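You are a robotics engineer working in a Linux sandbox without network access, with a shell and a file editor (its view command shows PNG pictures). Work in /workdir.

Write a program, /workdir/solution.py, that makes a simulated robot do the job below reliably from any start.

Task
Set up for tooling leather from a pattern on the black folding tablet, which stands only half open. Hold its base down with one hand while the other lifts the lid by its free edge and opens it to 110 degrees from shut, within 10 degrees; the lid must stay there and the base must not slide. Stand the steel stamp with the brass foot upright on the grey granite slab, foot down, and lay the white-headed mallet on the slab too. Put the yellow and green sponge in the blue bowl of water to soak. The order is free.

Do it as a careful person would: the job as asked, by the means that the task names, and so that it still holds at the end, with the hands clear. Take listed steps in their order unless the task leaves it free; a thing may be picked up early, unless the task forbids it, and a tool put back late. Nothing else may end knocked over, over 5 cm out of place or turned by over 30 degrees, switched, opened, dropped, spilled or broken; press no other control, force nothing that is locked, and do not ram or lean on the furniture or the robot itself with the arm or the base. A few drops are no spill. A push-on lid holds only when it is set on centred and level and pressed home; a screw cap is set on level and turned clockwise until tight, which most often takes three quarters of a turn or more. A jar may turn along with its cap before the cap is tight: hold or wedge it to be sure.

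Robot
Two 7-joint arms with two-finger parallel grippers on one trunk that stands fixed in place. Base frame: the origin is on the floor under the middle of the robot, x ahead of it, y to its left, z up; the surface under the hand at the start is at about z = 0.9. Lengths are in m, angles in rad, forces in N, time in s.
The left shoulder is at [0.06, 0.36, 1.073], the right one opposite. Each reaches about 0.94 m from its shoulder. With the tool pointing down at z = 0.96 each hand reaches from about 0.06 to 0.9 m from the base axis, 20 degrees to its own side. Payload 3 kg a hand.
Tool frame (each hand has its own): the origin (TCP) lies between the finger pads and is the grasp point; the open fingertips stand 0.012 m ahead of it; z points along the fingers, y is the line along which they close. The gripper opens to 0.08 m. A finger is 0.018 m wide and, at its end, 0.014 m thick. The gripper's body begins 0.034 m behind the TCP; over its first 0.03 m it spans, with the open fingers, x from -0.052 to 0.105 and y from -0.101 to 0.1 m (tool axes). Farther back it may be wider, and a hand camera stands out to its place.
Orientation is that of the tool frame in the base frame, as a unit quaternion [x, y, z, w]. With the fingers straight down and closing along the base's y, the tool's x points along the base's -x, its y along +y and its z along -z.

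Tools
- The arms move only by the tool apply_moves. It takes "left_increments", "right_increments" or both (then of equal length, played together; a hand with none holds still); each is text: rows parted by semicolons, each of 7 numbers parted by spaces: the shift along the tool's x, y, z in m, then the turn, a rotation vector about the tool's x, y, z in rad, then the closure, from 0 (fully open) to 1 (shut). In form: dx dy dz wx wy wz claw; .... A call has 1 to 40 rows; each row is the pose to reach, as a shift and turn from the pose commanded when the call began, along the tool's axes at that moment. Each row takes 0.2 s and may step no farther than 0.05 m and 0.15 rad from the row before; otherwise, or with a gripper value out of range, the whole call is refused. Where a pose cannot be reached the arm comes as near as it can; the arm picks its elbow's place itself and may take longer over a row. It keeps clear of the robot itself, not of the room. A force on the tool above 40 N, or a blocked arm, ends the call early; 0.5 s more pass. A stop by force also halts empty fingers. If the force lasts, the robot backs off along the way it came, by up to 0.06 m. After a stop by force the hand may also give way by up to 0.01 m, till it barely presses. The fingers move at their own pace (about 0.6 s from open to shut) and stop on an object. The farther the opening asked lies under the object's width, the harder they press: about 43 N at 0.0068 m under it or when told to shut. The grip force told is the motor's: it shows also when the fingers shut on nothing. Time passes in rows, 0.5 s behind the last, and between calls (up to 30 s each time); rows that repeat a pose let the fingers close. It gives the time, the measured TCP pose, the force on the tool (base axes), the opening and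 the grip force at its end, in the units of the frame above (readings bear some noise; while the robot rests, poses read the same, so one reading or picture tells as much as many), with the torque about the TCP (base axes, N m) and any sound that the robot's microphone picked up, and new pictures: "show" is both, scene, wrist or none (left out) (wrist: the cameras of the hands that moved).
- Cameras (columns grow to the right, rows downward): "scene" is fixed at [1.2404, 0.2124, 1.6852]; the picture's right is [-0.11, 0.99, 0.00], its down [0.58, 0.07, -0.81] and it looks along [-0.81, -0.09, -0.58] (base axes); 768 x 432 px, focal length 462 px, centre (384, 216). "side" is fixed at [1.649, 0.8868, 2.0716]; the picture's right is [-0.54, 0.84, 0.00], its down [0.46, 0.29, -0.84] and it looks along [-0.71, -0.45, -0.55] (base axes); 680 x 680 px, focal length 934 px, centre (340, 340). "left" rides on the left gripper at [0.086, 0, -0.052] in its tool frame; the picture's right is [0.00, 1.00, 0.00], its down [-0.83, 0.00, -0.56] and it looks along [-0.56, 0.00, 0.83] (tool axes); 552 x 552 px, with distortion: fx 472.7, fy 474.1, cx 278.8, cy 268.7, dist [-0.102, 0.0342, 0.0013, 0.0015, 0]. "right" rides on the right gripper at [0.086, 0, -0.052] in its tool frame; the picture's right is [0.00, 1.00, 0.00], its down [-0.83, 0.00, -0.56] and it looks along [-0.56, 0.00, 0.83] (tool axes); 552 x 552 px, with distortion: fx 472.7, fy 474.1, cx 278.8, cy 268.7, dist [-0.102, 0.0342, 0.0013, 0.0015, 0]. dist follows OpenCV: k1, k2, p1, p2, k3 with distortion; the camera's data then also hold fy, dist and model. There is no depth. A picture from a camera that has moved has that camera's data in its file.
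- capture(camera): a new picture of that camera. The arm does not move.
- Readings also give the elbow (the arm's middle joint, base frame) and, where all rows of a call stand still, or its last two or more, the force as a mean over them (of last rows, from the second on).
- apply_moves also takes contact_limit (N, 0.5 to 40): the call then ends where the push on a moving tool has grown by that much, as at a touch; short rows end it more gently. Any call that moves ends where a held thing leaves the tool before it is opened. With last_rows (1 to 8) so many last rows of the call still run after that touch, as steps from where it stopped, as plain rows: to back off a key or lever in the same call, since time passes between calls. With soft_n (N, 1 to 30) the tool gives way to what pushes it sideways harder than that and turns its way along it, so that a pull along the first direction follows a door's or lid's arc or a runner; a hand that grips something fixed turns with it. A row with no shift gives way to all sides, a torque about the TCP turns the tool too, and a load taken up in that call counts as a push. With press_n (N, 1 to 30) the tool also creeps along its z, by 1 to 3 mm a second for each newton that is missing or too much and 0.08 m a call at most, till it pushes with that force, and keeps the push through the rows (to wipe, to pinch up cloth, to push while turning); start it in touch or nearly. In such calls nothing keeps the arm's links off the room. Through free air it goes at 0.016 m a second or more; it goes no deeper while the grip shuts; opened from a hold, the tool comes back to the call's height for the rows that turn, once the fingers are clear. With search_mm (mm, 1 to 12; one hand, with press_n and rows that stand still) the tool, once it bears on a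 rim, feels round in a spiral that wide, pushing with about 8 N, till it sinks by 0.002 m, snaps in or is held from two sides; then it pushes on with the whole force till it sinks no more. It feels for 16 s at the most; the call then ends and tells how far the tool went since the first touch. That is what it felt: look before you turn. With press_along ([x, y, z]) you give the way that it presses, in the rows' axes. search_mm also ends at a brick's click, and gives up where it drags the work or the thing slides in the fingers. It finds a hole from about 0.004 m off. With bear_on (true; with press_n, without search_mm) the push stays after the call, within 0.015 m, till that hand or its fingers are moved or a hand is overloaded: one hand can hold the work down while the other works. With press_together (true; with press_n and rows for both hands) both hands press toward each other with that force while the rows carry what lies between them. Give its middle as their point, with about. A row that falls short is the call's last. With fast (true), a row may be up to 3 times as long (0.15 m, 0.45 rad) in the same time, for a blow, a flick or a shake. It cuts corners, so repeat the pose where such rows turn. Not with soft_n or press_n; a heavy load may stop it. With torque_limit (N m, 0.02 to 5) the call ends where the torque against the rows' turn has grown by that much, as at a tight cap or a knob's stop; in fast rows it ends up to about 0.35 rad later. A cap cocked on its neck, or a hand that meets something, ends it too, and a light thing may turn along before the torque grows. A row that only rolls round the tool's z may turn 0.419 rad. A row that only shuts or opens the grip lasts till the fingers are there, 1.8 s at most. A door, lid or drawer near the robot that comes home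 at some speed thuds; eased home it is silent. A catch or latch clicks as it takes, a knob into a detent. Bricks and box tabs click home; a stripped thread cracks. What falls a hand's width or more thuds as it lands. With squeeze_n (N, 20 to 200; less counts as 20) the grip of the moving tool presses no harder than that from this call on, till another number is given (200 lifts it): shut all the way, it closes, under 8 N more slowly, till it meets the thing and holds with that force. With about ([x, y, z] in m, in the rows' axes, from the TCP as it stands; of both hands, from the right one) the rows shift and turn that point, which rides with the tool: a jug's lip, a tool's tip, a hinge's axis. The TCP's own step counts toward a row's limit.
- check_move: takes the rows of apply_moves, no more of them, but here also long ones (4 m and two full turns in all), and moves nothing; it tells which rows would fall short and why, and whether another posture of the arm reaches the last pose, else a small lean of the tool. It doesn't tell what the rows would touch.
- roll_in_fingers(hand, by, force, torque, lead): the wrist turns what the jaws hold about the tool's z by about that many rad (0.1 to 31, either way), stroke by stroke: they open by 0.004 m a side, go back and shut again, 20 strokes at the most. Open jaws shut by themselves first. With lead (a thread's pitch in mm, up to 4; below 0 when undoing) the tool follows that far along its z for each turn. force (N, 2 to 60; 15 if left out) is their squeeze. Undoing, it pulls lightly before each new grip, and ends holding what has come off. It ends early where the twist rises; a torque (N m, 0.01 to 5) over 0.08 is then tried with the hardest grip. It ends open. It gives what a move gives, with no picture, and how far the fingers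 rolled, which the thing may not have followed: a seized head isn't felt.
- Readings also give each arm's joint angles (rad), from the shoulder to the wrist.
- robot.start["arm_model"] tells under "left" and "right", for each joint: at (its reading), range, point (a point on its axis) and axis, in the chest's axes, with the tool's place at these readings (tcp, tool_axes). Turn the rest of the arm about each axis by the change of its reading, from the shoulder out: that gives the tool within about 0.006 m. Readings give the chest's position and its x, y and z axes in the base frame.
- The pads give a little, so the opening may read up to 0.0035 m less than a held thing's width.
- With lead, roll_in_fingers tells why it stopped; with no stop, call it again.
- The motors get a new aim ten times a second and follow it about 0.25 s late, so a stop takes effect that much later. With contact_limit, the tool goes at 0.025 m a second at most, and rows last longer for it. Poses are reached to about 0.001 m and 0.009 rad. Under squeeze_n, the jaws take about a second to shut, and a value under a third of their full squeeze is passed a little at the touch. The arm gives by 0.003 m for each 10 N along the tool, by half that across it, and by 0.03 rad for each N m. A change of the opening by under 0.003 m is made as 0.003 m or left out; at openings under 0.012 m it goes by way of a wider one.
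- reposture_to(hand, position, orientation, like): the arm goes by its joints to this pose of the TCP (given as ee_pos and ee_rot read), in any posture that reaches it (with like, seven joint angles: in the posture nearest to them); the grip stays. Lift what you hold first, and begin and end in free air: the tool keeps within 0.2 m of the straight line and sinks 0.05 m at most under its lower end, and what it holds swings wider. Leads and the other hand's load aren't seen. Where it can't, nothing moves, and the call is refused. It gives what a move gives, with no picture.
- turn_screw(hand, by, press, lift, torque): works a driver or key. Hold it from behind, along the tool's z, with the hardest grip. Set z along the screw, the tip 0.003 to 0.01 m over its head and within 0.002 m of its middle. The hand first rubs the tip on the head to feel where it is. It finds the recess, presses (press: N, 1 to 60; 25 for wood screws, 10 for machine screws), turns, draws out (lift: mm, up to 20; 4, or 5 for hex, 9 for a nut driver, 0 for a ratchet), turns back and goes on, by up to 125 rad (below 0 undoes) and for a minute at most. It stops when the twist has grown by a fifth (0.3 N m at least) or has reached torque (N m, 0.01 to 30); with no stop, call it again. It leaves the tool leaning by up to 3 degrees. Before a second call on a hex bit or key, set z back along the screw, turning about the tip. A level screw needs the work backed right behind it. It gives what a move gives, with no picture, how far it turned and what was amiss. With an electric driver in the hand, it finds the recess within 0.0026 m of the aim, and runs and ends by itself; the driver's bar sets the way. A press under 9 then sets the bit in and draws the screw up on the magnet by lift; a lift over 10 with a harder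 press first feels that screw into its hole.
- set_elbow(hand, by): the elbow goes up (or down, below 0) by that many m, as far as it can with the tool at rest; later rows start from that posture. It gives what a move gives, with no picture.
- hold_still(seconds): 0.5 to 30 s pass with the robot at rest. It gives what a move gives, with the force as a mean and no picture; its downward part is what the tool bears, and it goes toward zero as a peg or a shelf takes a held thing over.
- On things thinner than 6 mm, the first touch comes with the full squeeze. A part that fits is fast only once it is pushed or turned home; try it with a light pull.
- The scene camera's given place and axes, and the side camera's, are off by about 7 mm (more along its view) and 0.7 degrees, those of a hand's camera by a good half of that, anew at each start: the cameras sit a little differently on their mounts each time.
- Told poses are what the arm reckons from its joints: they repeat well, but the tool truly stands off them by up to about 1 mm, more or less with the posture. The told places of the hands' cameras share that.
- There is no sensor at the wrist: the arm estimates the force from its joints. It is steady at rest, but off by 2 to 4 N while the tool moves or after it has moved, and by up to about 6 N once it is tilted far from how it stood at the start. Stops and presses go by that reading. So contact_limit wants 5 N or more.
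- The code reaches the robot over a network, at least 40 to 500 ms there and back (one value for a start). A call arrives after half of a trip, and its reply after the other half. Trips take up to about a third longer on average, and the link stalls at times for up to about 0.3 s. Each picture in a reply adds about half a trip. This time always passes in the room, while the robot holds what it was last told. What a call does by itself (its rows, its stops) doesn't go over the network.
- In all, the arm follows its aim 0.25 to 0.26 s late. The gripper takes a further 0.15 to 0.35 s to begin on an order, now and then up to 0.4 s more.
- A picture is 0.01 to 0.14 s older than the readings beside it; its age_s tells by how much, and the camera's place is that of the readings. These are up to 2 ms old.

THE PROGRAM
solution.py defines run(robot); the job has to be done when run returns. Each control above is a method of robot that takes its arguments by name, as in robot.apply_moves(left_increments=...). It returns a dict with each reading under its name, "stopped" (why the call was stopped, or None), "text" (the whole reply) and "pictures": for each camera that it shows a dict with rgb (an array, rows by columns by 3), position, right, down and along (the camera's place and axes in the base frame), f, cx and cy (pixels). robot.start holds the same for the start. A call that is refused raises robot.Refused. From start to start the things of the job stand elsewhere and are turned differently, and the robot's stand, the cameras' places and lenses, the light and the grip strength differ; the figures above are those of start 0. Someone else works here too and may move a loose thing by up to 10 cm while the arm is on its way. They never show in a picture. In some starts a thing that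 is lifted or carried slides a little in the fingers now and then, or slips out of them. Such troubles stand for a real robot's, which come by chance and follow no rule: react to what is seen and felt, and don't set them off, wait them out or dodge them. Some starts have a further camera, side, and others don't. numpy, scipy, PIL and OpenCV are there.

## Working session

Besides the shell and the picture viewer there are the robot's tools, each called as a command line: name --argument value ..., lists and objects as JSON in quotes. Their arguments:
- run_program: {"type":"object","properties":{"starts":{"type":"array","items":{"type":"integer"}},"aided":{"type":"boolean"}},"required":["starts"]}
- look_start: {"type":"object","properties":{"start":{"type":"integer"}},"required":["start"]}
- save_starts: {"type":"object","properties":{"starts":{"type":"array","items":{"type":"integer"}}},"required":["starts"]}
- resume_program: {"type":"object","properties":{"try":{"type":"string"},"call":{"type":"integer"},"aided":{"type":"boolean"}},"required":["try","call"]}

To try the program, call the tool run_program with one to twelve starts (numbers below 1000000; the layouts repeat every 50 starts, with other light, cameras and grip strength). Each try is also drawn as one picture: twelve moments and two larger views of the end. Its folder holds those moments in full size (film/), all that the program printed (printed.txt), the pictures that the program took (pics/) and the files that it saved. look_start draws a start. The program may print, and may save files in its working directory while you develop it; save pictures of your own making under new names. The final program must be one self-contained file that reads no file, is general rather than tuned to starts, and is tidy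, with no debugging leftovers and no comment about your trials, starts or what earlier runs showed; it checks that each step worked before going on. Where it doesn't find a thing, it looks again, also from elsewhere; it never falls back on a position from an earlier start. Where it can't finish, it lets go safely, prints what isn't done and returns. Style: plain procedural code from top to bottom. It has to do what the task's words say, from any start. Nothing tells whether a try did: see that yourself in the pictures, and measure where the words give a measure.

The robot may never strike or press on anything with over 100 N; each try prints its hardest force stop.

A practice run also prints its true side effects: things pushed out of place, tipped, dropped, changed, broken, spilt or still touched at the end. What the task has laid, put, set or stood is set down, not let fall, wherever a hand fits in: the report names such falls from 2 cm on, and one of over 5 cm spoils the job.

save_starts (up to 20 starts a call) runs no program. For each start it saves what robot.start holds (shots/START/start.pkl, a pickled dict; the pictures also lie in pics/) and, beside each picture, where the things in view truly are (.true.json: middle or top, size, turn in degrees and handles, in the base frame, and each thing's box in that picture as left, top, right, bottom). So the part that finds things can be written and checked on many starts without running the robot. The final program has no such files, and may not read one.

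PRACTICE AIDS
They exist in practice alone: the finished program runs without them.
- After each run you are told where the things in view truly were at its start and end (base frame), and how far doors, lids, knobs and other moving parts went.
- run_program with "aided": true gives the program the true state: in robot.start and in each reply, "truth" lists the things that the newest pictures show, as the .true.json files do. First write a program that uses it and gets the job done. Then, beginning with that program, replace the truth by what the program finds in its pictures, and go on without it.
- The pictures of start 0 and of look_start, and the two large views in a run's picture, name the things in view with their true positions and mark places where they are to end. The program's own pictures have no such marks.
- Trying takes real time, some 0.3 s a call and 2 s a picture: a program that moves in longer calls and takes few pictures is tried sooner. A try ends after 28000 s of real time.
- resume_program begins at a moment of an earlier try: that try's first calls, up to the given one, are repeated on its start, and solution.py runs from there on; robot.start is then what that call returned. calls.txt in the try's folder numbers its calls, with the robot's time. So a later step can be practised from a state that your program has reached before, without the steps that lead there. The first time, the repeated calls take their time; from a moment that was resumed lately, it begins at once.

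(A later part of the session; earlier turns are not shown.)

```bash
cd /workdir; cat dev/src/30_clutter.py dev/src/40_arm.py dev/src/50_moves.py
```

```text
# ---------------------------------------------------------------- clutter

CLUTTER_CELL = 0.006
CLUTTER_LEVELS = 46


def past_things(view, things):
    """1 where the camera sees past its fingers and past all the known things."""
    mask = np.ones_like(view["valid"])
    for thing in things.values():
        for pose, piece in solids(thing):
            pixels = project(view, place(pose, piece["points"]))
            if np.abs(pixels).max() < 5000:
                fill_hull(mask, pixels, 0)
    return view["valid"] * cv2.erode(mask, np.ones((13, 13)))


def map_clutter(views, things):
    """Distances to whatever else stands on the table, and the cells that show bare wood.

    Space is carved away wherever a camera sees through it to the table's wood or a broad white sheet.
    """
    views = [dict(view, valid=past_things(view, things)) for view in views]
    grid = map_points(CLUTTER_CELL, TABLE_Z)
    taken = np.min([distance_to(thing, grid + 0.005 * Z) for thing in things.values()], axis=0) < 0.012
    patches, _ = ndimage.label(ndimage.binary_opening((colour_map(views, "wood", grid) > 0.2) | taken, np.ones((3, 3))))
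    table = patches == np.argmax(np.bincount(patches[patches > 0]))
    within_edges = np.zeros(table.shape, np.uint8)
    fill_hull(within_edges, cv2.boxPoints(cv2.minAreaRect(np.argwhere(table & ~taken)[:, ::-1].astype(np.int32))), 1)
    sheet = ndimage.binary_opening(colour_map(views, "white", grid) > 0.6, np.ones((4, 4)))
    ground = (table | ndimage.binary_dilation(sheet, np.ones((5, 5)))).astype(np.float32)

    carved = np.zeros((*table.shape, CLUTTER_LEVELS), bool)
    covered = np.zeros(carved.shape, int)
    for view in views:
        open_ground = cv2.blur(np.maximum(view["colours"]["wood"], view["colours"]["white"]), (7, 7))
        open_ground = cv2.morphologyEx(open_ground, cv2.MORPH_OPEN, np.ones((15, 15)))
        eye = view["pose"][:3, 3]
        for level in range(CLUTTER_LEVELS):
            points = grid + Z * level * CLUTTER_CELL
            pixels = project(view, points)
            behind = eye + (points - eye) * (eye[2] - TABLE_Z) / (eye[2] - points[..., 2:])
            on_ground = sample(ground, (behind[..., 1::-1] - MAP_CORNER[::-1]) / CLUTTER_CELL) > 0.5
            seen = sample(view["valid"], pixels) > 0.99
            carved[..., level] |= seen & on_ground & (sample(open_ground, pixels) > 0.5)
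            covered[..., level] += seen
    solid = ~carved & (covered > 0)
    footprint = solid[..., 0] & ~taken & ndimage.binary_erosion(within_edges, np.ones((9, 9)))
    height = ndimage.grey_opening(solid.sum(axis=-1) * footprint, (3, 3))
    filled = np.arange(CLUTTER_LEVELS) < height[..., None]
    filled[0, 0, 0] = True
    distance = (ndimage.distance_transform_edt(~filled) - ndimage.distance_transform_edt(filled)) * CLUTTER_CELL
    return {"distance": distance.astype(np.float32), "height": height * CLUTTER_CELL,
            "bare": table & (height == 0) & ((colour_map(views, "wood", grid) > 0.4) | taken)}


def read_map(grid, points):
    """Values of a map of the clutter at points; beyond its borders, those at the border."""
    index = (points - [*MAP_CORNER, TABLE_Z])[..., :grid.ndim] / CLUTTER_CELL
    return ndimage.map_coordinates(grid, np.moveaxis(index, -1, 0), order=1, mode="nearest", output=float)


# ---------------------------------------------------------------- the arm's model
# An aim is a tool pose as six numbers: its place, the tilt of the fingers from straight down
# (a level rotation vector) and its yaw, unwound to suit the wrist.  Paths run straight between aims.

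DOWN = np.diag([-1.0, 1.0, -1.0])
SIDE = {"left": 1, "right": -1}
OTHER = {"left": "right", "right": "left"}

# Balls (x, y, z, radius) that make up the gripper's body in the tool frame.
BODY_BALLS = np.array([[x, y, z, 0.02] for x in (-0.012, 0.012) for y in np.linspace(-0.084, 0.084, 7)
                       for z in (-0.054, -0.085)]
                      + [[-0.034, y, z, 0.02] for y in (-0.008, 0.008) for z in (-0.054, -0.08)]
                      + [[0.05, 0, -0.07, 0.018], [0.088, 0, -0.057, 0.024]])
WRIST_BALLS = np.array([[0, 0, z, 0.052] for z in (-0.135, -0.18, -0.225)]
                       + [[-0.045, y, -0.128, 0.032] for y in (-0.045, 0.045)])
HAND_BULK = np.array([[0, y, -0.066, 0.048] for y in (-0.06, 0, 0.06)]
                     + [[0.08, 0, -0.06, 0.035], [0, 0, -0.015, 0.035]])


def finger_balls(opening):
    return np.array([[0, side * (opening / 2 + y), z, radius] for side in (-1, 1) for y, z, radius in
                     ((0.007, 0.003, 0.009), (0.009, -0.01, 0.01), (0.013, -0.024, 0.013))])


def read_arm(start, hand):
    """The joints' axes and the tool's pose in the base frame, at the start."""
    model = start["arm_model"][hand]
    chest = frame(start["chest position"], Rotation.from_matrix(np.transpose(start["chest axes"])).as_rotvec())
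    axes = np.array(model["axis"]) @ chest[:3, :3].T
    return {"at": np.array(model["at"]), "range": np.array(model["range"]),
            "points": place(chest, np.array(model["point"])), "axes": axes / np.linalg.norm(axes, axis=1)[:, None],
            "tool": chest @ frame(model["tcp"], Rotation.from_matrix(np.transpose(model["tool_axes"])).as_rotvec())}


def arm_chain(arm, joints):
    """Points on the joints' axes, the axes and the tool pose for each row of joint angles."""
    link = np.tile(np.eye(4), (len(joints), 1, 1))
    points, axes = [], []
    for point, axis, angle in zip(arm["points"], arm["axes"], (joints - arm["at"]).T):
        points.append(link[:, :3, :3] @ point + link[:, :3, 3])
        axes.append(link[:, :3, :3] @ axis)
        link[:, :3, :3] = link[:, :3, :3] @ Rotation.from_rotvec(np.outer(angle, axis)).as_matrix()
        link[:, :3, 3] = points[-1] - link[:, :3, :3] @ point
    return np.stack(points, axis=1), np.stack(axes, axis=1), link @ arm["tool"]


def arm_balls(arm, joints):
    """Centres and radii of the balls that make up the arm down to the wrist, and the tool poses."""
    points, axes, tools = arm_chain(arm, joints)
    shoulder, upper, elbow, wrist = (points[:, k] for k in (0, 2, 3, 4))
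    forearm = axes[:, 4] * np.sum(axes[:, 4] * (elbow - wrist), axis=1)[:, None]
    balls = [((shoulder + upper) / 2, 0.07), (upper, 0.065)]
    balls += [(wrist + share * forearm, 0.06) for share in (0.25, 0.45, 0.65, 0.85)]
    for side in (-1, 1):
        balls += [(elbow + 0.05 * side * axes[:, 3], 0.065), (wrist + 0.045 * side * axes[:, 5], 0.058),
                  (wrist + 0.25 * forearm + 0.07 * side * axes[:, 5], 0.04)]
    centres = np.concatenate([np.stack([c for c, _ in balls], axis=1), place(tools, WRIST_BALLS[:, :3])], axis=1)
    return centres, np.r_[[r for _, r in balls], WRIST_BALLS[:, 3]], tools


def arm_bulk(arm, joints):
    """Balls that roughly hold the whole arm with its hand."""
    centres, radii, tools = arm_balls(arm, joints)
    return np.concatenate([centres, place(tools, HAND_BULK[:, :3])], axis=1), np.r_[radii, HAND_BULK[:, 3]]


def gap_between(one, other):
    """The gap between each row of one set of balls and all the balls of another."""
    centres = other[0].reshape(-1, 3)
    radii = np.resize(other[1], len(centres))
    return np.min([(np.linalg.norm(one[0] - c, axis=-1) - one[1]).min(axis=-1) - r for c, r in zip(centres, radii)], axis=0)


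def aim_poses(aims):
    flat = np.reshape(aims, (-1, 6))
    turns = Rotation.from_rotvec(flat[:, 3:] * [1, 1, 0]) * Rotation.from_rotvec(flat[:, 3:] * Z)
    poses = np.tile(np.eye(4), (len(flat), 1, 1))
    poses[:, :3, :3], poses[:, :3, 3] = turns.as_matrix() @ DOWN, flat[:, :3]
    return poses.reshape(*np.shape(aims)[:-1], 4, 4)


def pose_aims(arm, hand, poses, roll=None):
    """Aims for tool poses, with the yaw that brings the last joint nearest to roll (or to mid-range)."""
    flat = np.reshape(poses, (-1, 4, 4))
    across = np.cross(-Z, flat[:, :3, 2])
    sine = np.linalg.norm(across, axis=1)[:, None]
    tilt = across / (sine + 1e-12) * np.arctan2(sine, -flat[:, 2:3, 2])
    level = Rotation.from_rotvec(-tilt).as_matrix() @ flat[:, :3, :3] @ DOWN
    out = flat[:, :3, 3] - 0.2 * flat[:, :3, 2] - arm["points"][0]
    middle = np.arctan2(out[:, 1], out[:, 0]) + SIDE[hand] * (arm["range"][6].mean() if roll is None else roll)
    yaw = middle + (np.arctan2(level[:, 1, 0], level[:, 0, 0]) - middle + np.pi) % (2 * np.pi) - np.pi
    return np.c_[flat[:, :3, 3], tilt[:, :2], yaw].reshape(*np.shape(poses)[:-2], 6)


def aims_for(cell, hand, poses):
    return pose_aims(cell["arms"][hand], hand, poses)


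def joints_now(cell, hand):
    return np.array(cell["reading"][hand + "_joint angles"])


def aim_now(cell, hand):
    return pose_aims(cell["arms"][hand], hand, tool_pose(cell["reading"], hand), joints_now(cell, hand)[6])


def raised(aims, by):
    return aims + np.multiply.outer(by, [0, 0, 1, 0, 0, 0])


def backed(aims, by):
    """Aims drawn back along the fingers."""
    result = np.array(aims, float)
    result[..., :3] -= by * aim_poses(aims)[..., :3, 2]
    return result


def in_steps(paths, stride, turn):
    """Paths (rows of aims) cut into steps."""
    steps = [paths[:, :1]]
    for k in range(paths.shape[1] - 1):
        change = paths[:, k + 1] - paths[:, k]
        count = int(max(np.linalg.norm(change[:, :3], axis=1).max() / stride,
                        np.linalg.norm(change[:, 3:], axis=1).max() / turn)) + 1
        steps.append(paths[:, k, None] + change[:, None] * (np.arange(1, count + 1) / count)[:, None])
    return np.concatenate(steps, axis=1)


def track(arm, joints, poses):
    """The joint angles with which the arm follows rows of poses by the least motion, and its misses."""
    trail, misses = [], []
    for goal in np.swapaxes(poses, 0, 1):
        for _ in range(3):
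            points, axes, tools = arm_chain(arm, joints)
            miss = np.c_[goal[:, :3, 3] - tools[:, :3, 3],
                         0.5 * np.cross(tools[:, :3, :3], goal[:, :3, :3], axis=1).sum(axis=2)]
            effects = np.concatenate([np.cross(axes, tools[:, None, :3, 3] - points), axes], axis=2)
            normal = np.swapaxes(effects, 1, 2) @ effects + 2e-4 * np.eye(6)
            joints = joints + np.clip((effects @ np.linalg.solve(normal, miss[..., None]))[..., 0], -0.3, 0.3)
            joints[:, 3] = np.maximum(joints[:, 3], 0.6)
        trail.append(joints)
        misses.append(np.linalg.norm(miss, axis=1))
    return np.stack(trail, axis=1), np.stack(misses, axis=1)


def gap_to_things(cell, points, leave_out=()):
    """The distance from points to the table's top and the things on it."""
    gap = points[..., 2] - TABLE_Z
    for name, thing in cell["things"].items():
        if name not in leave_out:
            gap = np.minimum(gap, distance_to(thing, points))
    return gap


def gap_to_clutter(cell, points):
    above = np.maximum(points[..., 2] - TABLE_Z - CLUTTER_CELL * CLUTTER_LEVELS, 0)
    return read_map(cell["clutter"]["distance"], points) + above


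def crowding(gaps, room):
    """A cost for coming nearer than room, by the worst and the mean along each path."""
    short = np.maximum(1 - gaps / room, 0) ** 2
    return short.max(axis=1) + 2 * short.mean(axis=1)


def rehearse(cell, hand, paths, opening, held=None, touched=(), room=0.03, mind_other=True):
    """Try paths on the arm's model.  Gives their costs (infinite where they fail) and the joint angles.

    The way to each path's first aim only sets the posture.  The held thing is no obstacle;
    the touched things are none to the fingers.
    """
    arm = cell["arms"][hand]
    lead = in_steps(np.stack([np.tile(aim_now(cell, hand), (len(paths), 1)), paths[:, 0]], axis=1), 0.08, 0.3)
    joints = track(arm, np.tile(joints_now(cell, hand), (len(paths), 1)), aim_poses(lead))[0][:, -1]
    trail, misses = track(arm, joints, aim_poses(in_steps(paths, 0.025, 0.15)))
    slack = np.minimum(trail - arm["range"][:, 0], arm["range"][:, 1] - trail).min(axis=2)
    slack = np.minimum(slack, trail[..., 3] - 0.75)
    costs = np.where((misses.max(axis=1) < 0.003) & (slack.min(axis=1) > 0.04), 0.4 * crowding(slack, 0.45), np.inf)
    good = np.isfinite(costs)
    if not good.any():
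        return costs, trail
    joints, shape = trail[good].reshape(-1, 7), (good.sum(), -1)
    links, link_radii, tools = arm_balls(arm, joints)
    body = np.concatenate([links, place(tools, BODY_BALLS[:, :3])], axis=1)
    body_radii = np.r_[link_radii + 0.005, BODY_BALLS[:, 3]]
    fingers = finger_balls(opening)
    tips = place(tools, fingers[:, :3])
    body_gap = (gap_to_things(cell, body, (held,)) - body_radii).min(axis=1).reshape(shape)
    tip_gap = (gap_to_things(cell, tips, (held, *touched)) - fingers[:, 3]).min(axis=1).reshape(shape)
    clutter_gap = np.minimum((gap_to_clutter(cell, body) - body_radii).min(axis=1),
                             (gap_to_clutter(cell, tips) - fingers[:, 3]).min(axis=1)).reshape(shape)
    costs[good] += crowding(body_gap, room) + crowding(tip_gap, room / 5) + crowding(clutter_gap, room)
    hits = (body_gap.min(axis=1) < 0.003) | (tip_gap.min(axis=1) < 0)
    if mind_other:
        other = arm_bulk(cell["arms"][OTHER[hand]], joints_now(cell, OTHER[hand])[None])
        arm_gap = gap_between(arm_bulk(arm, joints), other).reshape(shape)
        costs[good] += crowding(arm_gap, 0.07)
        hits |= arm_gap.min(axis=1) < 0.01
    costs[np.flatnonzero(good)[hits]] = np.inf
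    return costs, trail


# ---------------------------------------------------------------- moving

FULL_OPENING = 0.08


def path_poses(aims, pace):
    """Poses, one per row, along straight legs between aims; slower at the corners."""
    rows = []
    for one, other in zip(aims[:-1], aims[1:]):
        change = other - one
        count = int(1.4 * max(np.linalg.norm(change[:3]) / 0.046, np.linalg.norm(change[3:]) / 0.14) / pace) + 1
        shares = np.arange(1, count + 1) / count
        rows += [one + change * share for share in shares - 0.4 * np.sin(2 * np.pi * shares) / (2 * np.pi)]
    return aim_poses(np.array(rows))


def row_text(cell, hand, poses):
    steps = np.linalg.inv(tool_pose(cell["reading"], hand)) @ poses
    rows = np.c_[steps[:, :3, 3], Rotation.from_matrix(steps[:, :3, :3]).as_rotvec(),
                 np.full(len(steps), 1 - cell["opening"][hand] / FULL_OPENING)]
    return "; ".join(" ".join(f"{value:.5f}" for value in row) for row in rows)


def play(cell, rows, **options):
    """Run through rows of poses (by hand).  Gives the reason if the robot stopped early."""
    count = max(len(poses) for poses in rows.values())
    calls = -(-count // 22)
    for part_of in np.array_split(np.arange(count), calls):
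        texts = {hand + "_increments": row_text(cell, hand, poses[np.minimum(part_of, len(poses) - 1)])
                 for hand, poses in rows.items()}
        cell["reading"] = cell["robot"].apply_moves(**texts, **options)
        if cell["reading"]["stopped"]:
            return cell["reading"]["stopped"]
    return None


def follow(cell, hand, aims, pace=1.0, **options):
    """Move a hand through aims; anything but arriving is an error."""
    stopped = play(cell, {hand: path_poses([aim_now(cell, hand), *aims], pace)}, **options)
    miss = np.linalg.inv(aim_poses(aims[-1])) @ tool_pose(cell["reading"], hand)
    if stopped or np.linalg.norm(miss[:3, 3]) > 0.012 or np.trace(miss[:3, :3]) < 2.996:
        raise RuntimeError(f"the {hand} hand did not arrive: {stopped or 'it fell short'}")


def feel_down(cell, hand, depth):
    """Lower a hand gently, by depth at the most.  Tells whether it met something."""
    start = aim_now(cell, hand)
    rows = aim_poses(raised(start, -np.linspace(0, depth, int(depth / 0.002) + 2)[1:]))
    return play(cell, {hand: rows}, contact_limit=6) is not None


def set_opening(cell, hand, opening, **options):
    cell["opening"][hand] = opening
    play(cell, {hand: np.array([tool_pose(cell["reading"], hand)] * 3)}, **options)
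    return cell["reading"][hand + "_gripper_width"]


def within_reach(cell, hand, aims):
    """Aims drawn in toward the shoulder where the arm would be stretched."""
    out = backed(aims, 0.207)[..., :3] - cell["arms"][hand]["points"][0]
    level = np.linalg.norm(out[..., :2], axis=-1, keepdims=True)
    limit = 0.088 + np.sqrt(np.maximum(0.68 ** 2 - out[..., 2:] ** 2, 0.01))
    result = np.array(aims, float)
    result[..., :2] -= out[..., :2] / level * np.maximum(level - limit, 0)
    return result


def travel(cell, hand, goal):
    """Take an empty hand to an aim, over whatever stands in the way."""
    start = aim_now(cell, hand)
    paths = []
    for leave, arrive in [(0, 0)] + [(a, b) for a in (0, 1.12, 1.24, 1.34) for b in (1.12, 1.24, 1.34)] + [(1.24, 0)]:
        for back in (0, 0.08):
            corners = [aim if z <= aim[2] else within_reach(cell, hand, raised(backed(aim, back), z - aim[2] - back))
                       for aim, z in ((start, leave), (goal, arrive))]
            paths.append([start, *corners, goal])
    paths = np.array(paths)
    costs = rehearse(cell, hand, paths, cell["opening"][hand], room=0.06)[0]
    costs += 0.5 * np.linalg.norm(np.diff(paths[..., :3], axis=1), axis=2).sum(axis=1)
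    if not np.isfinite(costs.min()):
        raise RuntimeError(f"the {hand} hand has no clear way")
    follow(cell, hand, paths[np.argmin(costs), 1:])


def posture(hand, x, y, z, yaw=0, tilt=0):
    """An aim given for the left hand (mirrored for the right) with yaw and backward tilt in degrees."""
    yaw, tilt = SIDE[hand] * np.radians(yaw), np.radians(tilt)
    return np.array([x, SIDE[hand] * y, z, -tilt * np.sin(yaw), tilt * np.cos(yaw), yaw])


def park(cell, hand):
    goal = posture(hand, 0.38, 0.52, 1.3)
    if np.abs(aim_now(cell, hand) - goal).max() > 0.05:
        travel(cell, hand, goal)


# ---------------------------------------------------------------- looking

# Postures for the survey: each hand runs through them, the right one half a round behind.
SURVEY = [(0.36, 0.45, 1.36, 0, 21), (0.46, 0.55, 1.325, -70, 2), (0.58, 0.42, 1.275, 0, 20),
          (0.55, 0.12, 1.275, 0, 18), (0.5, 0.23, 1.33, 80, 2), (0.33, 0.1, 1.37, 0, 20)]
SURVEY_ORDER = {"left": (0, 1, 2, 3, 4, 5), "right": (5, 3, 4, 0, 1, 2)}
GOOD_FIT = 0.55


def snapshot(cell, hand):
    cell["reading"] = cell["robot"].hold_still(seconds=0.5)
    return told_view({**cell["reading"], "pictures": cell["robot"].capture(camera=hand)["pictures"]}, hand)


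def look(cell, hand):
    return finish_view(snapshot(cell, hand), cell["cameras"][hand])


def sweep(cell, shift):
    """Pictures from both hands high above the whole work area."""
    views = []
    for stations in zip(*SURVEY_ORDER.values()):
        play(cell, {hand: path_poses([aim_now(cell, hand), posture(hand, *SURVEY[k]) + [*shift, 0, 0, 0, 0]], 1.0)
                    for hand, k in zip(HANDS, stations)})
        views += [snapshot(cell, hand) for hand in HANDS]
    return views


def survey(cell):
    """Calibrate the cameras and find the things, sweeping again from elsewhere for any that is missing."""
    raw = [told_view(cell["reading"], hand) for hand in HANDS if hand in cell["reading"]["pictures"]]
    for shift in ((0, 0), (-0.07, 0.05), (0.04, -0.06)):
        raw += sweep(cell, shift)
        cell["cameras"] = calibrate(raw)
        if cell["cameras"] is None:
            continue
        views = [finish_view(view, cell["cameras"][view["hand"]]) for view in raw]
        fits = [search(views, name) for name in PARTS]
        cell["things"] = {fit["name"]: fit for fit in fits if fit["score"] > GOOD_FIT}
        if cell["things"]:
            cell["clutter"] = map_clutter(views, cell["things"])
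        if len(cell["things"]) == len(PARTS):
            return


def shift_of(one, other):
    """How far the farthest spot of a thing lies from its surface in another fit."""
    return max(distance_to(other, place(pose, piece["points"])).max() for pose, piece in solids(one))


def confirm(cell, views, name):
    """Fit a thing anew where it is believed to be.  Tells whether it is there."""
    fit = refine(views, cell["things"][name], on_a_top(cell["things"][name]), (0.006, 0.004, 0.002, 0.002))
    if fit["score"] < GOOD_FIT:
        return False
    cell["things"][name] = fit
    return True


def views_of(cell, hand, point, count):
    """Pictures of a spot from several sides."""
    out = point - cell["arms"][hand]["points"][0]
    yaws = np.arctan2(out[1], out[0]) + np.radians([0, 60, -60, 30, -30]) * SIDE[hand]
    aims = np.array([[point[0] - 0.12 * np.cos(yaw), point[1] - 0.12 * np.sin(yaw), 1.25, 0, 0, yaw] for yaw in yaws])
    aims = within_reach(cell, hand, aims)
    views = []
    for aim in aims[np.isfinite(rehearse(cell, hand, aims[:, None], FULL_OPENING)[0])][:count]:
        travel(cell, hand, aim)
        views.append(look(cell, hand))
    return views


def find_again(cell, name, hand):
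    """Look for a thing that is not where it was: first around there, then all over the table."""
    last = cell["things"][name]
    spot = last["pose"][:3, 3]
    ways = {"rests": range(len(RESTS[name])), "lids": (last.get("lid"),),
            "floors": (TABLE_Z, SLAB_TOP) if name in ("mallet", "stamp", "sponge") else (TABLE_Z,)}
    views = views_of(cell, hand, spot, 3)
    fit = search(views, name, near=(spot, 0.25), **ways) if views else {"score": 0}
    if fit["score"] < GOOD_FIT:
        for each in HANDS:
            park(cell, each)
        views = [finish_view(view, cell["cameras"][view["hand"]]) for view in sweep(cell, (0, 0))]
        fit = search(views, name, **ways)
    if fit["score"] < GOOD_FIT:
        raise RuntimeError(f"the {name} is not to be seen")
    cell["things"][name] = fit
```

```bash
cd /workdir; cat dev/src/60_carry.py dev/src/70_tablet.py dev/src/80_job.py
```

```text
# ---------------------------------------------------------------- picking and placing

GRIP_OPENING = {"mallet": 0.05, "stamp": 0.06, "sponge": FULL_OPENING}
GRIP_SQUEEZE = {"mallet": 200, "stamp": 200, "sponge": 20}
HELD_WIDTH = {"mallet": (0.012, 0.03), "stamp": (0.009, 0.021), "sponge": (0.012, 0.07)}
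GOAL = {"mallet": "slab", "stamp": "slab", "sponge": "bowl"}
HOVER = 0.1


def tool_frames(point, closing, pitches, rolls=(0,)):
    """Tool poses at a point whose fingers close along a direction, both ways round, leaning by degrees."""
    across = np.cross(closing, -Z)
    across /= np.linalg.norm(across)
    level = frame(point)
    level[:3, :3] = np.stack([across, closing, np.cross(across, closing)], axis=1)
    return [level @ frame(turn=Z * flip) @ frame(turn=X * np.radians(roll)) @ frame(turn=Y * np.radians(pitch))
            for flip in (0, np.pi) for pitch in pitches for roll in rolls]


def grasps(thing):
    """Tool poses that take hold of a thing as it lies, and what speaks against each."""
    pose = thing["pose"]
    centre, (long, wide, tall) = pose[:3, 3], pose[:3, :3].T
    if thing["name"] == "mallet":
        poses = [tool for along in (0.043, 0.058, 0.075) for tool in
                 tool_frames(centre + along * long + 0.002 * Z, wide, (-18, -9, 0, 9, 18), (-12, 0, 12))]
        extra = 25 * (np.linalg.norm(np.array(poses)[:, :3, 3] - centre, axis=1) - 0.043)
    elif thing["name"] == "sponge":
        closing, half = (wide, SPONGE_HALF[2]) if abs(tall[2]) > 0.7 else (tall, SPONGE_HALF[1])
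        poses, extra = tool_frames(centre + (half - 0.008) * Z, closing, (-24, -16, -8, 0, 8, 16, 24), (-8, 0, 8)), 0
    elif tall[2] > 0.7:
        poses, extra = [tool for yaw in np.radians(np.arange(0, 180, 15)) for tool in
                        tool_frames(centre + 0.078 * tall, frame(turn=Z * yaw)[:3, 0], (-24, -12, 0, 12, 24))], 0
    else:
        closing = np.cross(tall, Z) / np.linalg.norm(np.cross(tall, Z))
        poses, extra = tool_frames(centre + 0.07 * tall + 0.004 * Z, closing, (-24, -16, -8, 0, 8, 16, 24)), 0
    poses = np.array(poses)
    return poses, extra + 3 * np.arccos(np.minimum(-poses[:, 2, 2], 1)) ** 2


def hull_points(name):
    """Points all over a thing's sides, in its own frame."""
    return np.concatenate([place(piece["pose"], share * piece["points"][:24:2] + (1 - share) * piece["points"][24::2])
                           for piece in PARTS[name] for share in np.linspace(0, 1, 2 + int(piece["half"][2] / 0.015))])


def resting_poses(name, spots, yaws):
    return np.array([frame(spot, Z * yaw) @ RESTS[name][0] for spot in spots for yaw in yaws])


def room_around(cell, name, poses, support):
    """The gap between a thing, if it stood at each pose, and its neighbours."""
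    points = place(poses, hull_points(name))
    gap = gap_to_clutter(cell, points)
    for other, thing in cell["things"].items():
        if other not in (name, support):
            gap = np.minimum(gap, distance_to(thing, points))
    return gap.min(axis=1)


def slab_margin(cell, name, poses):
    """How far within the slab's edges a thing bears on it."""
    bearing = {"mallet": [[0, -0.045, 0], [0, 0.045, 0], [0.21, 0, 0]], "stamp": [[0, 0, 0]]}[name]
    local = place(np.linalg.inv(cell["things"]["slab"]["pose"]) @ poses, np.array(bearing, float))
    return (SLAB_HALF - np.abs(local[..., :2])).min(axis=(-1, -2))


def goal_poses(cell, name):
    """Poses in which a thing is where it belongs, and what speaks against each."""
    base = cell["things"][GOAL[name]]["pose"]
    turns = heading(base) + np.radians(np.arange(0, 360, 30))
    if name == "sponge":
        return resting_poses(name, [base[:3, 3] + 0.008 * Z], turns), np.zeros(len(turns))
    if name == "mallet":
        spots = [(x, y) for x in (-0.103, 0.103) for y in (-0.04, -0.02, 0, 0.02, 0.04)]
        turns = heading(base) + np.radians([-20, -10, 0, 10, 20, 160, 170, 180, 190, 200])
    else:
        spots = [(x, y) for x in np.linspace(-0.1, 0.1, 5) for y in (-0.065, 0, 0.065)]
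    poses = resting_poses(name, place(base, np.array([[x, y, SLAB_TOP - TABLE_Z] for x, y in spots])), turns)
    room, margin = room_around(cell, name, poses, "slab"), slab_margin(cell, name, poses)
    costs = 2 * ramp(room, 0.07, 0.0) ** 2 + ramp(margin, 0.04, 0.0) ** 2
    if name == "mallet":
        middle = place(poses, np.array([[0.1, 0, 0]]))[:, 0] - base[:3, 3]
        costs -= 10 * np.abs(middle @ base[:3, 1])
    keep = (room > 0.015) & (margin > 0.012)
    return poses[keep], costs[keep]


def relay_poses(cell, name):
    """Poses on bare table that both hands may reach, and what speaks against each."""
    spots = map_points(0.03, TABLE_Z).reshape(-1, 3)
    reach = np.max([np.linalg.norm((spots - arm["points"][0])[:, :2], axis=1) for arm in cell["arms"].values()], axis=0)
    poses = resting_poses(name, spots[reach < 0.78], np.radians(np.arange(0, 360, 30)))
    bare = ndimage.distance_transform_edt(ndimage.binary_closing(cell["clutter"]["bare"], np.ones((3, 3)))) * CLUTTER_CELL
    room = np.minimum(room_around(cell, name, poses, None),
                      read_map(bare, place(poses, hull_points(name))).min(axis=1))
    detour = sum(np.linalg.norm(poses[:, :3, 3] - cell["things"][end]["pose"][:3, 3], axis=1) for end in (name, GOAL[name]))
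    keep = room > 0.012
    return poses[keep], (2 * ramp(room, 0.06, 0.0) ** 2 + detour)[keep]


def best_few(costs, count):
    order = np.argsort(costs)[:count]
    return order[np.isfinite(costs[order])]


def pick_costs(cell, hand, name, tools):
    aims = aims_for(cell, hand, tools)
    paths = np.stack([backed(aims, 0.08), aims, raised(aims, 0.06)], axis=1)
    return rehearse(cell, hand, paths, GRIP_OPENING[name], mind_other=False)[0]


def put_costs(cell, hand, name, tools):
    aims = aims_for(cell, hand, tools)
    paths = np.stack([raised(aims, 0.06), aims, backed(aims, 0.06)], axis=1)
    return rehearse(cell, hand, paths, GRIP_OPENING[name], held=name, touched=("bowl",), mind_other=False)[0]


def plan_transfer(cell, hand, name, targets):
    """The cheapest grasp with which a hand can set a thing down at one of the targets: cost and grasp."""
    poses, target_costs = targets
    tools, costs = grasps(cell["things"][name])
    costs = costs + pick_costs(cell, hand, name, tools)
    best = (np.inf, None)
    flips = np.sign(tools[:, :3, 0] @ tools[0, :3, 0])
    for k in [k for flip in (-1, 1) for k in best_few(np.where(flips == flip, costs, np.inf), 5)]:
        if costs[k] + target_costs.min(initial=np.inf) < best[0]:
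            grasp = np.linalg.inv(cell["things"][name]["pose"]) @ tools[k]
            total = costs[k] + (target_costs + put_costs(cell, hand, name, poses @ grasp)).min()
            best = min(best, (total, grasp), key=lambda plan: plan[0])
    return best


def relay_targets(cell, name, receiver):
    """Places on the table from which the other hand can take a thing on."""
    poses, costs = relay_poses(cell, name)
    keep = best_few(costs, 600)
    poses, costs = poses[keep], costs[keep]
    model = {"name": name, "pose": RESTS[name][0]}
    tools, extra = grasps(model)
    away = dict(cell, things={other: thing for other, thing in cell["things"].items() if other != name})
    if len(poses):
        costs = costs + np.min([pick_costs(away, receiver, name, poses @ np.linalg.inv(model["pose"]) @ tools[k])
                                for k in best_few(extra + np.zeros(len(tools)), 2)], axis=0)
    keep = best_few(costs, 150)
    return poses[keep], costs[keep]


def choose_transfer(cell, name):
    """Which hand takes a thing, how, and whether to its goal or to the table for the other hand."""
    goals = goal_poses(cell, name)
    plans = [(*plan_transfer(cell, hand, name, goals), hand, False) for hand in HANDS]
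    if min(plan[0] for plan in plans) > 4 and cell["relays"][name] < 3:
        giver = max(HANDS, key=lambda hand: np.linalg.norm(
            cell["things"][GOAL[name]]["pose"][:3, 3] - cell["arms"][hand]["points"][0]))
        cost, grasp = plan_transfer(cell, giver, name, relay_targets(cell, name, OTHER[giver]))
        plans.append((cost + 2, grasp, giver, True))
    cost, grasp, hand, relay = min(plans, key=lambda plan: plan[0])
    if not np.isfinite(cost):
        raise RuntimeError(f"no hand can move the {name} as things stand")
    return hand, grasp, relay


def holds(cell, hand, name):
    return HELD_WIDTH[name][0] < cell["reading"][hand + "_gripper_width"] < HELD_WIDTH[name][1]


def pick(cell, hand, name, grasp):
    """Close in on a thing, looking on the way, and grip it.  Tells whether the hand holds it."""
    planned = cell["things"][name]
    cell["opening"][hand] = GRIP_OPENING[name]
    travel(cell, hand, backed(aims_for(cell, hand, planned["pose"] @ grasp), 0.08))
    for height in (0.04, 0.0):
        if not confirm(cell, [look(cell, hand)], name) or shift_of(cell["things"][name], planned) > 0.008:
            follow(cell, hand, [backed(aim_now(cell, hand), 0.04)])
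            return False
        follow(cell, hand, [backed(aims_for(cell, hand, cell["things"][name]["pose"] @ grasp), height)], 0.2,
               contact_limit=12)
    set_opening(cell, hand, 0.0, squeeze_n=GRIP_SQUEEZE[name])
    cell["reading"] = cell["robot"].hold_still(seconds=0.6)
    if holds(cell, hand, name):
        cell["held"] = {"hand": hand, "name": name, "grasp": grasp}
        return True
    set_opening(cell, hand, GRIP_OPENING[name])
    follow(cell, hand, [backed(aim_now(cell, hand), 0.08)], 0.5)
    return False


def held_thing(cell):
    held = cell["held"]
    return {"name": held["name"], "pose": tool_pose(cell["reading"], held["hand"]) @ np.linalg.inv(held["grasp"])}


def still_held(cell):
    """Keep track of the held thing's place; if it has left the fingers, that is where to look for it."""
    held = cell["held"]
    cell["things"][held["name"]] = held_thing(cell)
    if not holds(cell, held["hand"], held["name"]):
        cell["held"] = None
        raise RuntimeError(f"the {held['name']} slipped from the fingers")


def look_in_hand(cell):
    """See how the thing sits between the fingers.  Gives the view with the thing masked out."""
    held = cell["held"]
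    view = look(cell, held["hand"])
    still_held(cell)
    freedom = view["tool"], np.array([0.01, 0.001, 0.01, 0, 0.15, 0, 0])
    fit = refine([view], held_thing(cell), freedom, (0.012, 0.008, 0.005, 0.003, 0.002, 0.002))
    if fit["score"] > 0.4:
        held["grasp"] = np.linalg.inv(fit["pose"]) @ view["tool"]
    return dict(view, valid=past_things(view, {held["name"]: held_thing(cell)}))


def carry_route(cell, goal, arrival):
    """A low and clear way for the held thing from where it is to arrival above an aim."""
    hand, name = cell["held"]["hand"], cell["held"]["name"]
    start = aim_now(cell, hand)
    along = goal[:2] - start[:2]
    aside = np.array([-along[1], along[0]]) / (np.linalg.norm(along) + 1e-6)
    load = place(np.linalg.inv(cell["held"]["grasp"]), hull_points(name))
    ground = start[2] - place(aim_poses(start), load)[:, 2].min() + TABLE_Z
    paths = []
    for height in ground + np.array([0.035, 0.07, 0.13, 0.2, 0.29]):
        for first in (-0.2, -0.1, -0.04, 0, 0.04, 0.1, 0.2):
            for second in (-0.2, -0.1, -0.04, 0, 0.04, 0.1, 0.2):
                vias = [start + share * (goal - start) + [*(offset * aside), 0, 0, 0, 0]
                        for share, offset in ((0.25, first), (0.65, second))]
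                vias[0][2], vias[1][2] = height, max(height, goal[2] + arrival - 0.02)
                paths.append([raised(start, max(height - start[2], 0)), *vias,
                              raised(goal, max(height - goal[2], arrival))])
    paths = np.array(paths)
    costs = rehearse(cell, hand, paths, GRIP_OPENING[name], held=name, room=0.04)[0]
    points = place(aim_poses(in_steps(paths, 0.025, 0.15)), load)
    gaps = gap_to_things(cell, points, (name,)).min(axis=2)
    costs += 2 * crowding(gaps, 0.03) + 2 * crowding(gap_to_clutter(cell, points).min(axis=2), 0.03)
    under = points.mean(axis=2) * [1, 1, 0] + Z * (TABLE_Z + 0.005)
    risk = np.min([distance_to(thing, under) for other, thing in cell["things"].items()
                   if other not in (name, "slab", GOAL[name])] + [gap_to_clutter(cell, under)], axis=0)
    off_table = read_map(cell["clutter"]["bare"].astype(float), under) < 0.5
    costs += 3 * np.mean(ramp(risk, 0.06, 0.0), axis=1) + 2 * np.mean(off_table, axis=1)
    costs += 8 * (paths[:, 1, 2] - ground) + np.linalg.norm(np.diff(paths[..., :3], axis=1), axis=2).sum(axis=1)
    costs[gaps[:, 1:].min(axis=1) < 0.004] = np.inf
    return costs.min(), paths[np.argmin(costs)]


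def carry(cell, targets, arrival):
    """Carry the held thing to arrival above the best of the targets, and give that target."""
    hand, name = cell["held"]["hand"], cell["held"]["name"]
    poses, costs = targets
    tools = poses @ cell["held"]["grasp"]
    routes = []
    if len(poses):
        turn = np.abs(aims_for(cell, hand, tools)[:, 5] - aim_now(cell, hand)[5])
        costs = costs + put_costs(cell, hand, name, tools) + 0.15 * turn
        for k in best_few(costs, 8):
            if len(routes) < 3:
                cost, route = carry_route(cell, aims_for(cell, hand, tools[k]), arrival)
                routes += [(cost + costs[k], route, poses[k])] if np.isfinite(cost) else []
    if not routes:
        raise RuntimeError(f"there is no clear way for the {name}")
    _, route, target = min(routes, key=lambda option: option[0])
    try:
        follow(cell, hand, route, 0.55)
    finally:
        still_held(cell)
    return target


def set_down(cell, target, spare):
    """Lower the held thing from spare above the target until it bears, let go and draw back."""
    hand, name = cell["held"]["hand"], cell["held"]["name"]
    try:
        follow(cell, hand, [raised(aims_for(cell, hand, target @ cell["held"]["grasp"]), spare)], 0.25)
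        feel_down(cell, hand, spare + 0.012)
    finally:
        still_held(cell)
    let_go(cell)


def let_go(cell):
    hand, name = cell["held"]["hand"], cell["held"]["name"]
    cell["held"] = None
    set_opening(cell, hand, GRIP_OPENING[name] - (0.008 if name == "sponge" else 0))
    cell["reading"] = cell["robot"].hold_still(seconds=0.5)
    follow(cell, hand, [backed(aim_now(cell, hand), 0.06)], 0.3)


def transfer(cell, name):
    """Bring a thing to its goal, or to where the other hand can take it on."""
    hand, grasp, relay = choose_transfer(cell, name)
    park(cell, OTHER[hand])
    if not pick(cell, hand, name, grasp):
        find_again(cell, name, hand)
        return
    try:
        follow(cell, hand, [raised(aim_now(cell, hand), 0.025)], 0.2)
    finally:
        still_held(cell)
    look_in_hand(cell)
    if relay:
        cell["relays"][name] += 1
        target = carry(cell, relay_targets(cell, name, OTHER[hand]), 0.035)
    else:
        target = carry(cell, goal_poses(cell, name), 0.075 if name == "sponge" else 0.03)
    view = look_in_hand(cell)
    if not relay and name == "sponge" and confirm(cell, [view], "bowl"):
        target[:2, 3] = cell["things"]["bowl"]["pose"][:2, 3]
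    above = aims_for(cell, hand, target @ cell["held"]["grasp"])
    follow(cell, hand, [raised(above, aim_now(cell, hand)[2] - above[2])], 0.3)
    set_down(cell, target, 0.012)
    if not confirm(cell, [look(cell, hand)], name):
        find_again(cell, name, hand)


# ---------------------------------------------------------------- the tablet

LID_GOAL = np.radians(110)
LID_OPENING = 0.05
PALM_REST = np.array([0.089, 0.104, 0.012])


def lid_grasps():
    """Tool poses on the lid's free edge, in the lid's frame, and what speaks against each."""
    options = [(along, flip, lean) for along in (-0.08, -0.04, 0, 0.04, 0.08) for flip in (0, np.pi)
               for lean in np.radians([-18, -9, 0, 9, 18])]
    square = frame(turn=-Y * np.pi / 2) @ frame(turn=Z * np.pi / 2)
    poses = [frame((LID_LENGTH - 0.007, along, 0), Z * lean) @ square @ frame(turn=Z * flip) for along, flip, lean in options]
    return np.array(poses), np.array([120 * along ** 2 + 3 * lean ** 2 for along, _, lean in options])


def palm_presses():
    """Tool poses with the shut fingertips on a bare corner of the palm rest, in the tablet's frame."""
    poses, costs = [], []
    for side in (-1, 1):
        leans = [(0, 0)] + [(tilt, toward) for tilt in np.radians([15, 30]) for toward in np.radians([-45, 0, 45, 90, 135])]
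        for tilt, toward in leans:
            outward = np.array([np.cos(toward), side * np.sin(toward), 0])
            for yaw in np.radians(np.arange(0, 360, 30)):
                pose = aim_poses(np.array([0, 0, 0, *(tilt * np.cross(Z, outward))[:2], yaw]))
                tips = place(pose, np.array([[x, y, 0.012] for x in (-0.008, 0.008) for y in (-0.012, 0.012)]))
                low = tips[np.argmin(tips[:, 2])] if tilt else tips.mean(axis=0)
                pose[:3, 3] = PALM_REST * [1, side, 1] - [*(low + tips.mean(axis=0))[:2] / 2, low[2]]
                poses.append(pose)
                costs.append(2.5 * tilt ** 2)
    return np.array(poses), np.array(costs)


def with_lid(cell, angle):
    return dict(cell, things={**cell["things"], "tablet": dict(cell["things"]["tablet"], lid=angle)})


def plan_opening(cell):
    """Ways to open the lid, the best first: the lid's hand, its grasp and the other hand's press."""
    tablet = cell["things"]["tablet"]
    grips, grip_costs = lid_grasps()
    presses, press_costs = palm_presses()
    plans = []
    for hand in HANDS:
        holder = OTHER[hand]
        aims = aims_for(cell, holder, tablet["pose"] @ presses)
        holding, trail = rehearse(cell, holder, np.stack([backed(aims, 0.07), aims], axis=1), 0.0,
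                                  touched=("tablet",), mind_other=False)
        holding += press_costs
        stances = best_few(holding, 120)
        if not len(stances):
            continue
        holder_bulk = arm_bulk(cell["arms"][holder], trail[stances, -1])
        lifting, swept = grip_costs.copy(), []
        for angle in np.linspace(tablet["lid"], LID_GOAL + 0.04, 4):
            aims = aims_for(cell, hand, tablet["pose"] @ lid_frame(angle) @ grips)
            costs, trail = rehearse(with_lid(cell, angle), hand, np.stack([backed(aims, 0.06), aims], axis=1),
                                    LID_OPENING, mind_other=False)
            lifting += costs / 2
            swept += [trail[:, 0], trail[:, -1]]
        swept = np.stack(swept, axis=1)
        lifting[np.abs(np.diff(swept, axis=1)).max(axis=(1, 2)) > 1.5] = np.inf
        for k in best_few(lifting, 25):
            gap = gap_between(holder_bulk, arm_bulk(cell["arms"][hand], swept[k]))
            costs = np.where(gap > 0.02, lifting[k] + holding[stances] + 4 * ramp(gap, 0.09, 0.0) ** 2, np.inf)
            plans.append((costs.min(), hand, grips[k], presses[stances[np.argmin(costs)]]))
    return [plan[1:] for plan in sorted(plans, key=lambda plan: plan[0]) if np.isfinite(plan[0])]


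def open_lid(cell):
    """Hold the base down with one hand and swing the lid open by its free edge with the other."""
    plans = plan_opening(cell)
    if not plans:
        raise RuntimeError("the hands cannot both get at the tablet as things stand")
    hand, grip, press = plans[min(3 * cell["tries"]["tablet"], len(plans) - 1)]
    holder = OTHER[hand]
    planned = cell["things"]["tablet"]
    park(cell, hand)
    cell["opening"].update({holder: 0.0, hand: LID_OPENING})
    travel(cell, holder, backed(aims_for(cell, holder, planned["pose"] @ press), 0.07))
    travel(cell, hand, backed(aims_for(cell, hand, planned["pose"] @ lid_frame(planned["lid"]) @ grip), 0.06))
    if not confirm(cell, [look(cell, each) for each in HANDS], "tablet") or shift_of(cell["things"]["tablet"], planned) > 0.008:
        park(cell, holder)
        find_again(cell, "tablet", hand)
        return
    tablet = cell["things"]["tablet"]

    pressing = aims_for(cell, holder, tablet["pose"] @ press)
    follow(cell, holder, [backed(pressing, 0.012)], 0.25)
    if not feel_down(cell, holder, 0.02):
        raise RuntimeError("the tablet's base was not felt")
    down = tool_pose(cell["reading"], holder)[:3, :3].T @ -Z
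    play(cell, {holder: np.array([tool_pose(cell["reading"], holder)] * 6)},
         press_n=18, press_along=down.round(4).tolist(), bear_on=True)

    follow(cell, hand, [aims_for(cell, hand, tablet["pose"] @ lid_frame(tablet["lid"]) @ grip)], 0.2, contact_limit=10)
    set_opening(cell, hand, 0.0, squeeze_n=20)
    cell["reading"] = cell["robot"].hold_still(seconds=0.6)
    if not 0.004 < cell["reading"][hand + "_gripper_width"] < 0.02:
        raise RuntimeError("the fingers missed the lid")
    on_lid = np.linalg.inv(tablet["pose"] @ lid_frame(tablet["lid"])) @ tool_pose(cell["reading"], hand)
    angles = np.linspace(tablet["lid"], LID_GOAL, int(abs(LID_GOAL - tablet["lid"]) / 0.03) + 2)[1:]
    stopped = play(cell, {hand: np.array([tablet["pose"] @ lid_frame(angle) @ on_lid for angle in angles])})
    edge = place(np.linalg.inv(tablet["pose"]), tool_pose(cell["reading"], hand)[None, :3, 3])[0] - HINGE
    tablet["lid"] = np.arctan2(edge[2], edge[0])
    if stopped:
        raise RuntimeError(f"the lid did not swing freely: {stopped}")

    set_opening(cell, hand, LID_OPENING)
    follow(cell, hand, [backed(aim_now(cell, hand), 0.06)], 0.4)
    follow(cell, holder, [backed(aim_now(cell, holder), 0.06)], 0.4)
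    cell["opening"].update({holder: FULL_OPENING, hand: FULL_OPENING})
    park(cell, hand)
    park(cell, holder)


# ---------------------------------------------------------------- the job

def is_done(cell, name):
    thing = cell["things"][name]
    if name == "tablet":
        return abs(thing["lid"] - LID_GOAL) < np.radians(5)
    pose = thing["pose"]
    if name == "sponge":
        return np.linalg.norm((pose[:3, 3] - cell["things"]["bowl"]["pose"][:3, 3])[:2]) < 0.025
    return slab_margin(cell, name, pose) > 0.005 and pose[2, 3] > SLAB_TOP - 0.01 and (name == "mallet" or pose[2, 2] > 0.95)


def run(robot):
    cell = {"robot": robot, "reading": robot.start, "things": {}, "held": None,
            "arms": {hand: read_arm(robot.start, hand) for hand in HANDS},
            "opening": dict.fromkeys(HANDS, FULL_OPENING),
            "relays": dict.fromkeys(GOAL, 0), "tries": dict.fromkeys(PARTS, 0)}
    survey(cell)
    for name in ("mallet", "stamp", "sponge", "tablet"):
        while not is_done(cell, name) and cell["tries"][name] < 4:
            open_lid(cell) if name == "tablet" else transfer(cell, name)
            cell["tries"][name] += 1
    for hand in HANDS:
        park(cell, hand)
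```

```bash
cd /workdir; cat dev/lib.py dev/harness.py dev/t3.py dev/truth.py dev/t2.py; ls runs; ls dev
```

```text
import glob,sys
_src=''.join(open(f).read() for f in sorted(glob.glob('/workdir/dev/src/*.py')))
open('/workdir/dev/built.py','w').write(_src)
from built import *
from harness import load
from truth import truth,start
from mont import montage
import time,pickle,os
np.set_printoptions(precision=4,suppress=True,linewidth=170)
NM={'tablet':'keyboard tablet','slab':'granite tooling slab','bowl':'casing bowl','sponge':'casing sponge','mallet':'tooling mallet','stamp':'rosette stamp'}
SS=(0,2,3,4,10,15,17,24,27,28,33,43)
def true_thing(name,d):
    t=d[NM[name]]; c=np.array(t.get('centre') or t['top'])*[1,1,0]+[0,0,0.9]
    if name=='sponge':
        k=np.array(t['corners']); e=k[1]-k[0]; 
        if np.linalg.norm(e[:2])<0.075: e=k[2]-k[1]
        yaw=np.arctan2(e[1],e[0])
    else: yaw=np.radians(t['yaw'])
    if name=='tablet':
        l=d['tablet lid']; return {'name':name,'pose':frame(c,Z*(yaw+np.pi/2)),'lid':np.radians(l['now'])}
    if name=='mallet': c=c+0.1073*np.array([np.cos(yaw),np.sin(yaw),0]); yaw+=np.pi
    return {'name':name,'pose':frame(c,Z*yaw)@RESTS[name][0]}
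def err(th,tr):
    per={'slab':180,'sponge':180,'bowl':1e-6,'stamp':1e-6}.get(th['name'],360)
    d=(th['pose'][:3,3]-tr['pose'][:3,3])*1000; a=(np.degrees(heading(th['pose'])-heading(tr['pose']))+per/2)%per-per/2
    return '%s %.2f(%+.1f %+.1f'%(th['name'][:3],th['score'],d[0],d[1])+(' %+.1f'%a if per>1 else '')+(' L%.1f'%np.degrees(th['lid']) if 'lid' in th else '')+')'
def survey_views(d,n=7):
    L=load(d)[:n]; V=[told_view(r,h) for _,_,r in L for h in HANDS if h in r.get('pictures',{})]
    f=d+'/cams.pkl'
    if not os.path.exists(f): pickle.dump(calibrate(V),open(f,'wb'))
    cams=pickle.load(open(f,'rb'))
    return [finish_view(v,cams[v['hand']]) for v in V],cams
def draw(v,things,colour=None):
    im=v['rgb'][:,:,::-1].copy() if colour is None else cv2.cvtColor((v['colours'][colour]*255).astype(np.uint8),cv2.COLOR_GRAY2BGR)
    im[cv2.morphologyEx(v['valid'],cv2.MORPH_GRADIENT,np.ones((2,2)))>0]=(255,0,255)
    for t in things:
        if 'pose' in t:
            for k,s,p,n in outline(v,t):
                for q in p: cv2.circle(im,tuple(np.round(q*8).astype(int)),8,(0,255,0) if colour is None else (0,0,255),-1,cv2.LINE_AA,3)
    return im
import pickle,time
class Rec:
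    def __init__(s,robot):
        s._r=robot; s.start=robot.start; s.Refused=robot.Refused; s._f=open('log.pkl','wb'); s.n=0
        pickle.dump(('start',{},robot.start),s._f); s._f.flush()
    def __getattr__(s,name):
        fn=getattr(s._r,name)
        def call(**k):
            s.n+=1
            r=fn(**k); pickle.dump((name,k,r),s._f); s._f.flush(); return r
        return call
def load(d):
    out=[]
    with open(d+'/log.pkl','rb') as f:
        while 1:
            try: out.append(pickle.load(f))
            except EOFError: return out
from lib import *
def mkcell(s):
    T,C=pickle.load(open('scene_%d.pkl'%s,'rb')); L=load('../runs/005_start%d'%s); st=L[0][2]
    return {"reading":st,"things":T,"clutter":C,"held":None,"arms":{h:read_arm(st,h) for h in HANDS},"opening":dict.fromkeys(HANDS,0.08),"relays":dict.fromkeys(GOAL,0),"tries":dict.fromkeys(PARTS,0)}
if __name__=='__main__':
  for s in SS:
    cell=mkcell(s); t=time.time(); out=[]
    for n in GOAL:
        g=goal_poses(cell,n); c=[plan_transfer(cell,h,n,g)[0] for h in HANDS]
        if min(c)>4: c.append(plan_transfer(cell,'right',n,relay_targets(cell,n,'left'))[0])
        out.append(n+' '+' '.join('%.1f'%x for x in c))
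    P=plan_opening(cell)
    print(s,*out,'| tablet',len(P),P and (P[0][0],P[0][1][1,3].round(2),P[0][2][:3,2].round(2),P[0][2][1,3].round(2)),round(time.time()-t),flush=True)
import json,glob,pickle,sys
def truth(s):
    d={}
    for f in sorted(glob.glob(f'/workdir/shots/{s}/pics/*.true.json')):
        for t in json.load(open(f))['things']:
            d.setdefault(t['name'],t)
    return d
def start(s): return pickle.load(open(f'/workdir/shots/{s}/start.pkl','rb'))
if __name__=='__main__':
  for s in range(int(sys.argv[1]),int(sys.argv[2])):
    d=truth(s); st=start(s)
    print('---',s,list(st['pictures']), st['left_ee_pos'], st['right_ee_pos'], st['chest position'])
    for k,t in d.items():
        if 'key' in k and 'tablet' not in k: continue
        print('   ',k,{a:b for a,b in t.items() if a not in('name','box','moves','corners')})
from lib import *
import built
ims=[]
for s in SS:
    V,cams=survey_views('../runs/005_start%d'%s); t=time.time(); d=truth(s)
    T={n:search(V,n) for n in PARTS}
    C=map_clutter(V,T)
    pickle.dump((T,C),open('scene_%d.pkl'%s,'wb'))
    print(s,err(T['slab'],true_thing('slab',d)),round(time.time()-t))
    im=cv2.applyColorMap((C['height']/0.276*255).astype(np.uint8),cv2.COLORMAP_TURBO); im[C['bare']]=(60,60,90)
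    g=map_points(CLUTTER_CELL,0.91)
    for t in T.values(): im[distance_to(t,g)<0]=255
    ims.append(cv2.resize(im,None,fx=2,fy=2,interpolation=cv2.INTER_NEAREST))
cv2.imwrite('m.png',montage(ims,3))
004_start0
005_start0
005_start10
005_start15
005_start17
005_start2
005_start24
005_start27
005_start28
005_start3
005_start33
005_start4
005_start43
M_0.pkl
M_10.pkl
M_15.pkl
M_17.pkl
M_2.pkl
M_24.pkl
M_27.pkl
M_28.pkl
M_3.pkl
M_33.pkl
M_4.pkl
M_43.pkl
__pycache__
built.py
cal0.py
cal1.py
cal_0.npy
cal_10.npy
cal_15.npy
cal_17.npy
cal_2.npy
cal_24.npy
cal_27.npy
cal_28.npy
cal_3.npy
cal_33.npy
cal_4.npy
cal_43.npy
col.py
col2.py
geo.py
geo2.py
harness.py
kin0.py
lib.py
m.png
m2.png
mont.py
scene_0.pkl
scene_10.pkl
scene_15.pkl
scene_17.pkl
scene_2.pkl
scene_24.pkl
scene_27.pkl
scene_28.pkl
scene_3.pkl
scene_33.pkl
scene_4.pkl
scene_43.pkl
src
sv.py
t1.py
t2.py
t3.py
table.py
truth.py
```

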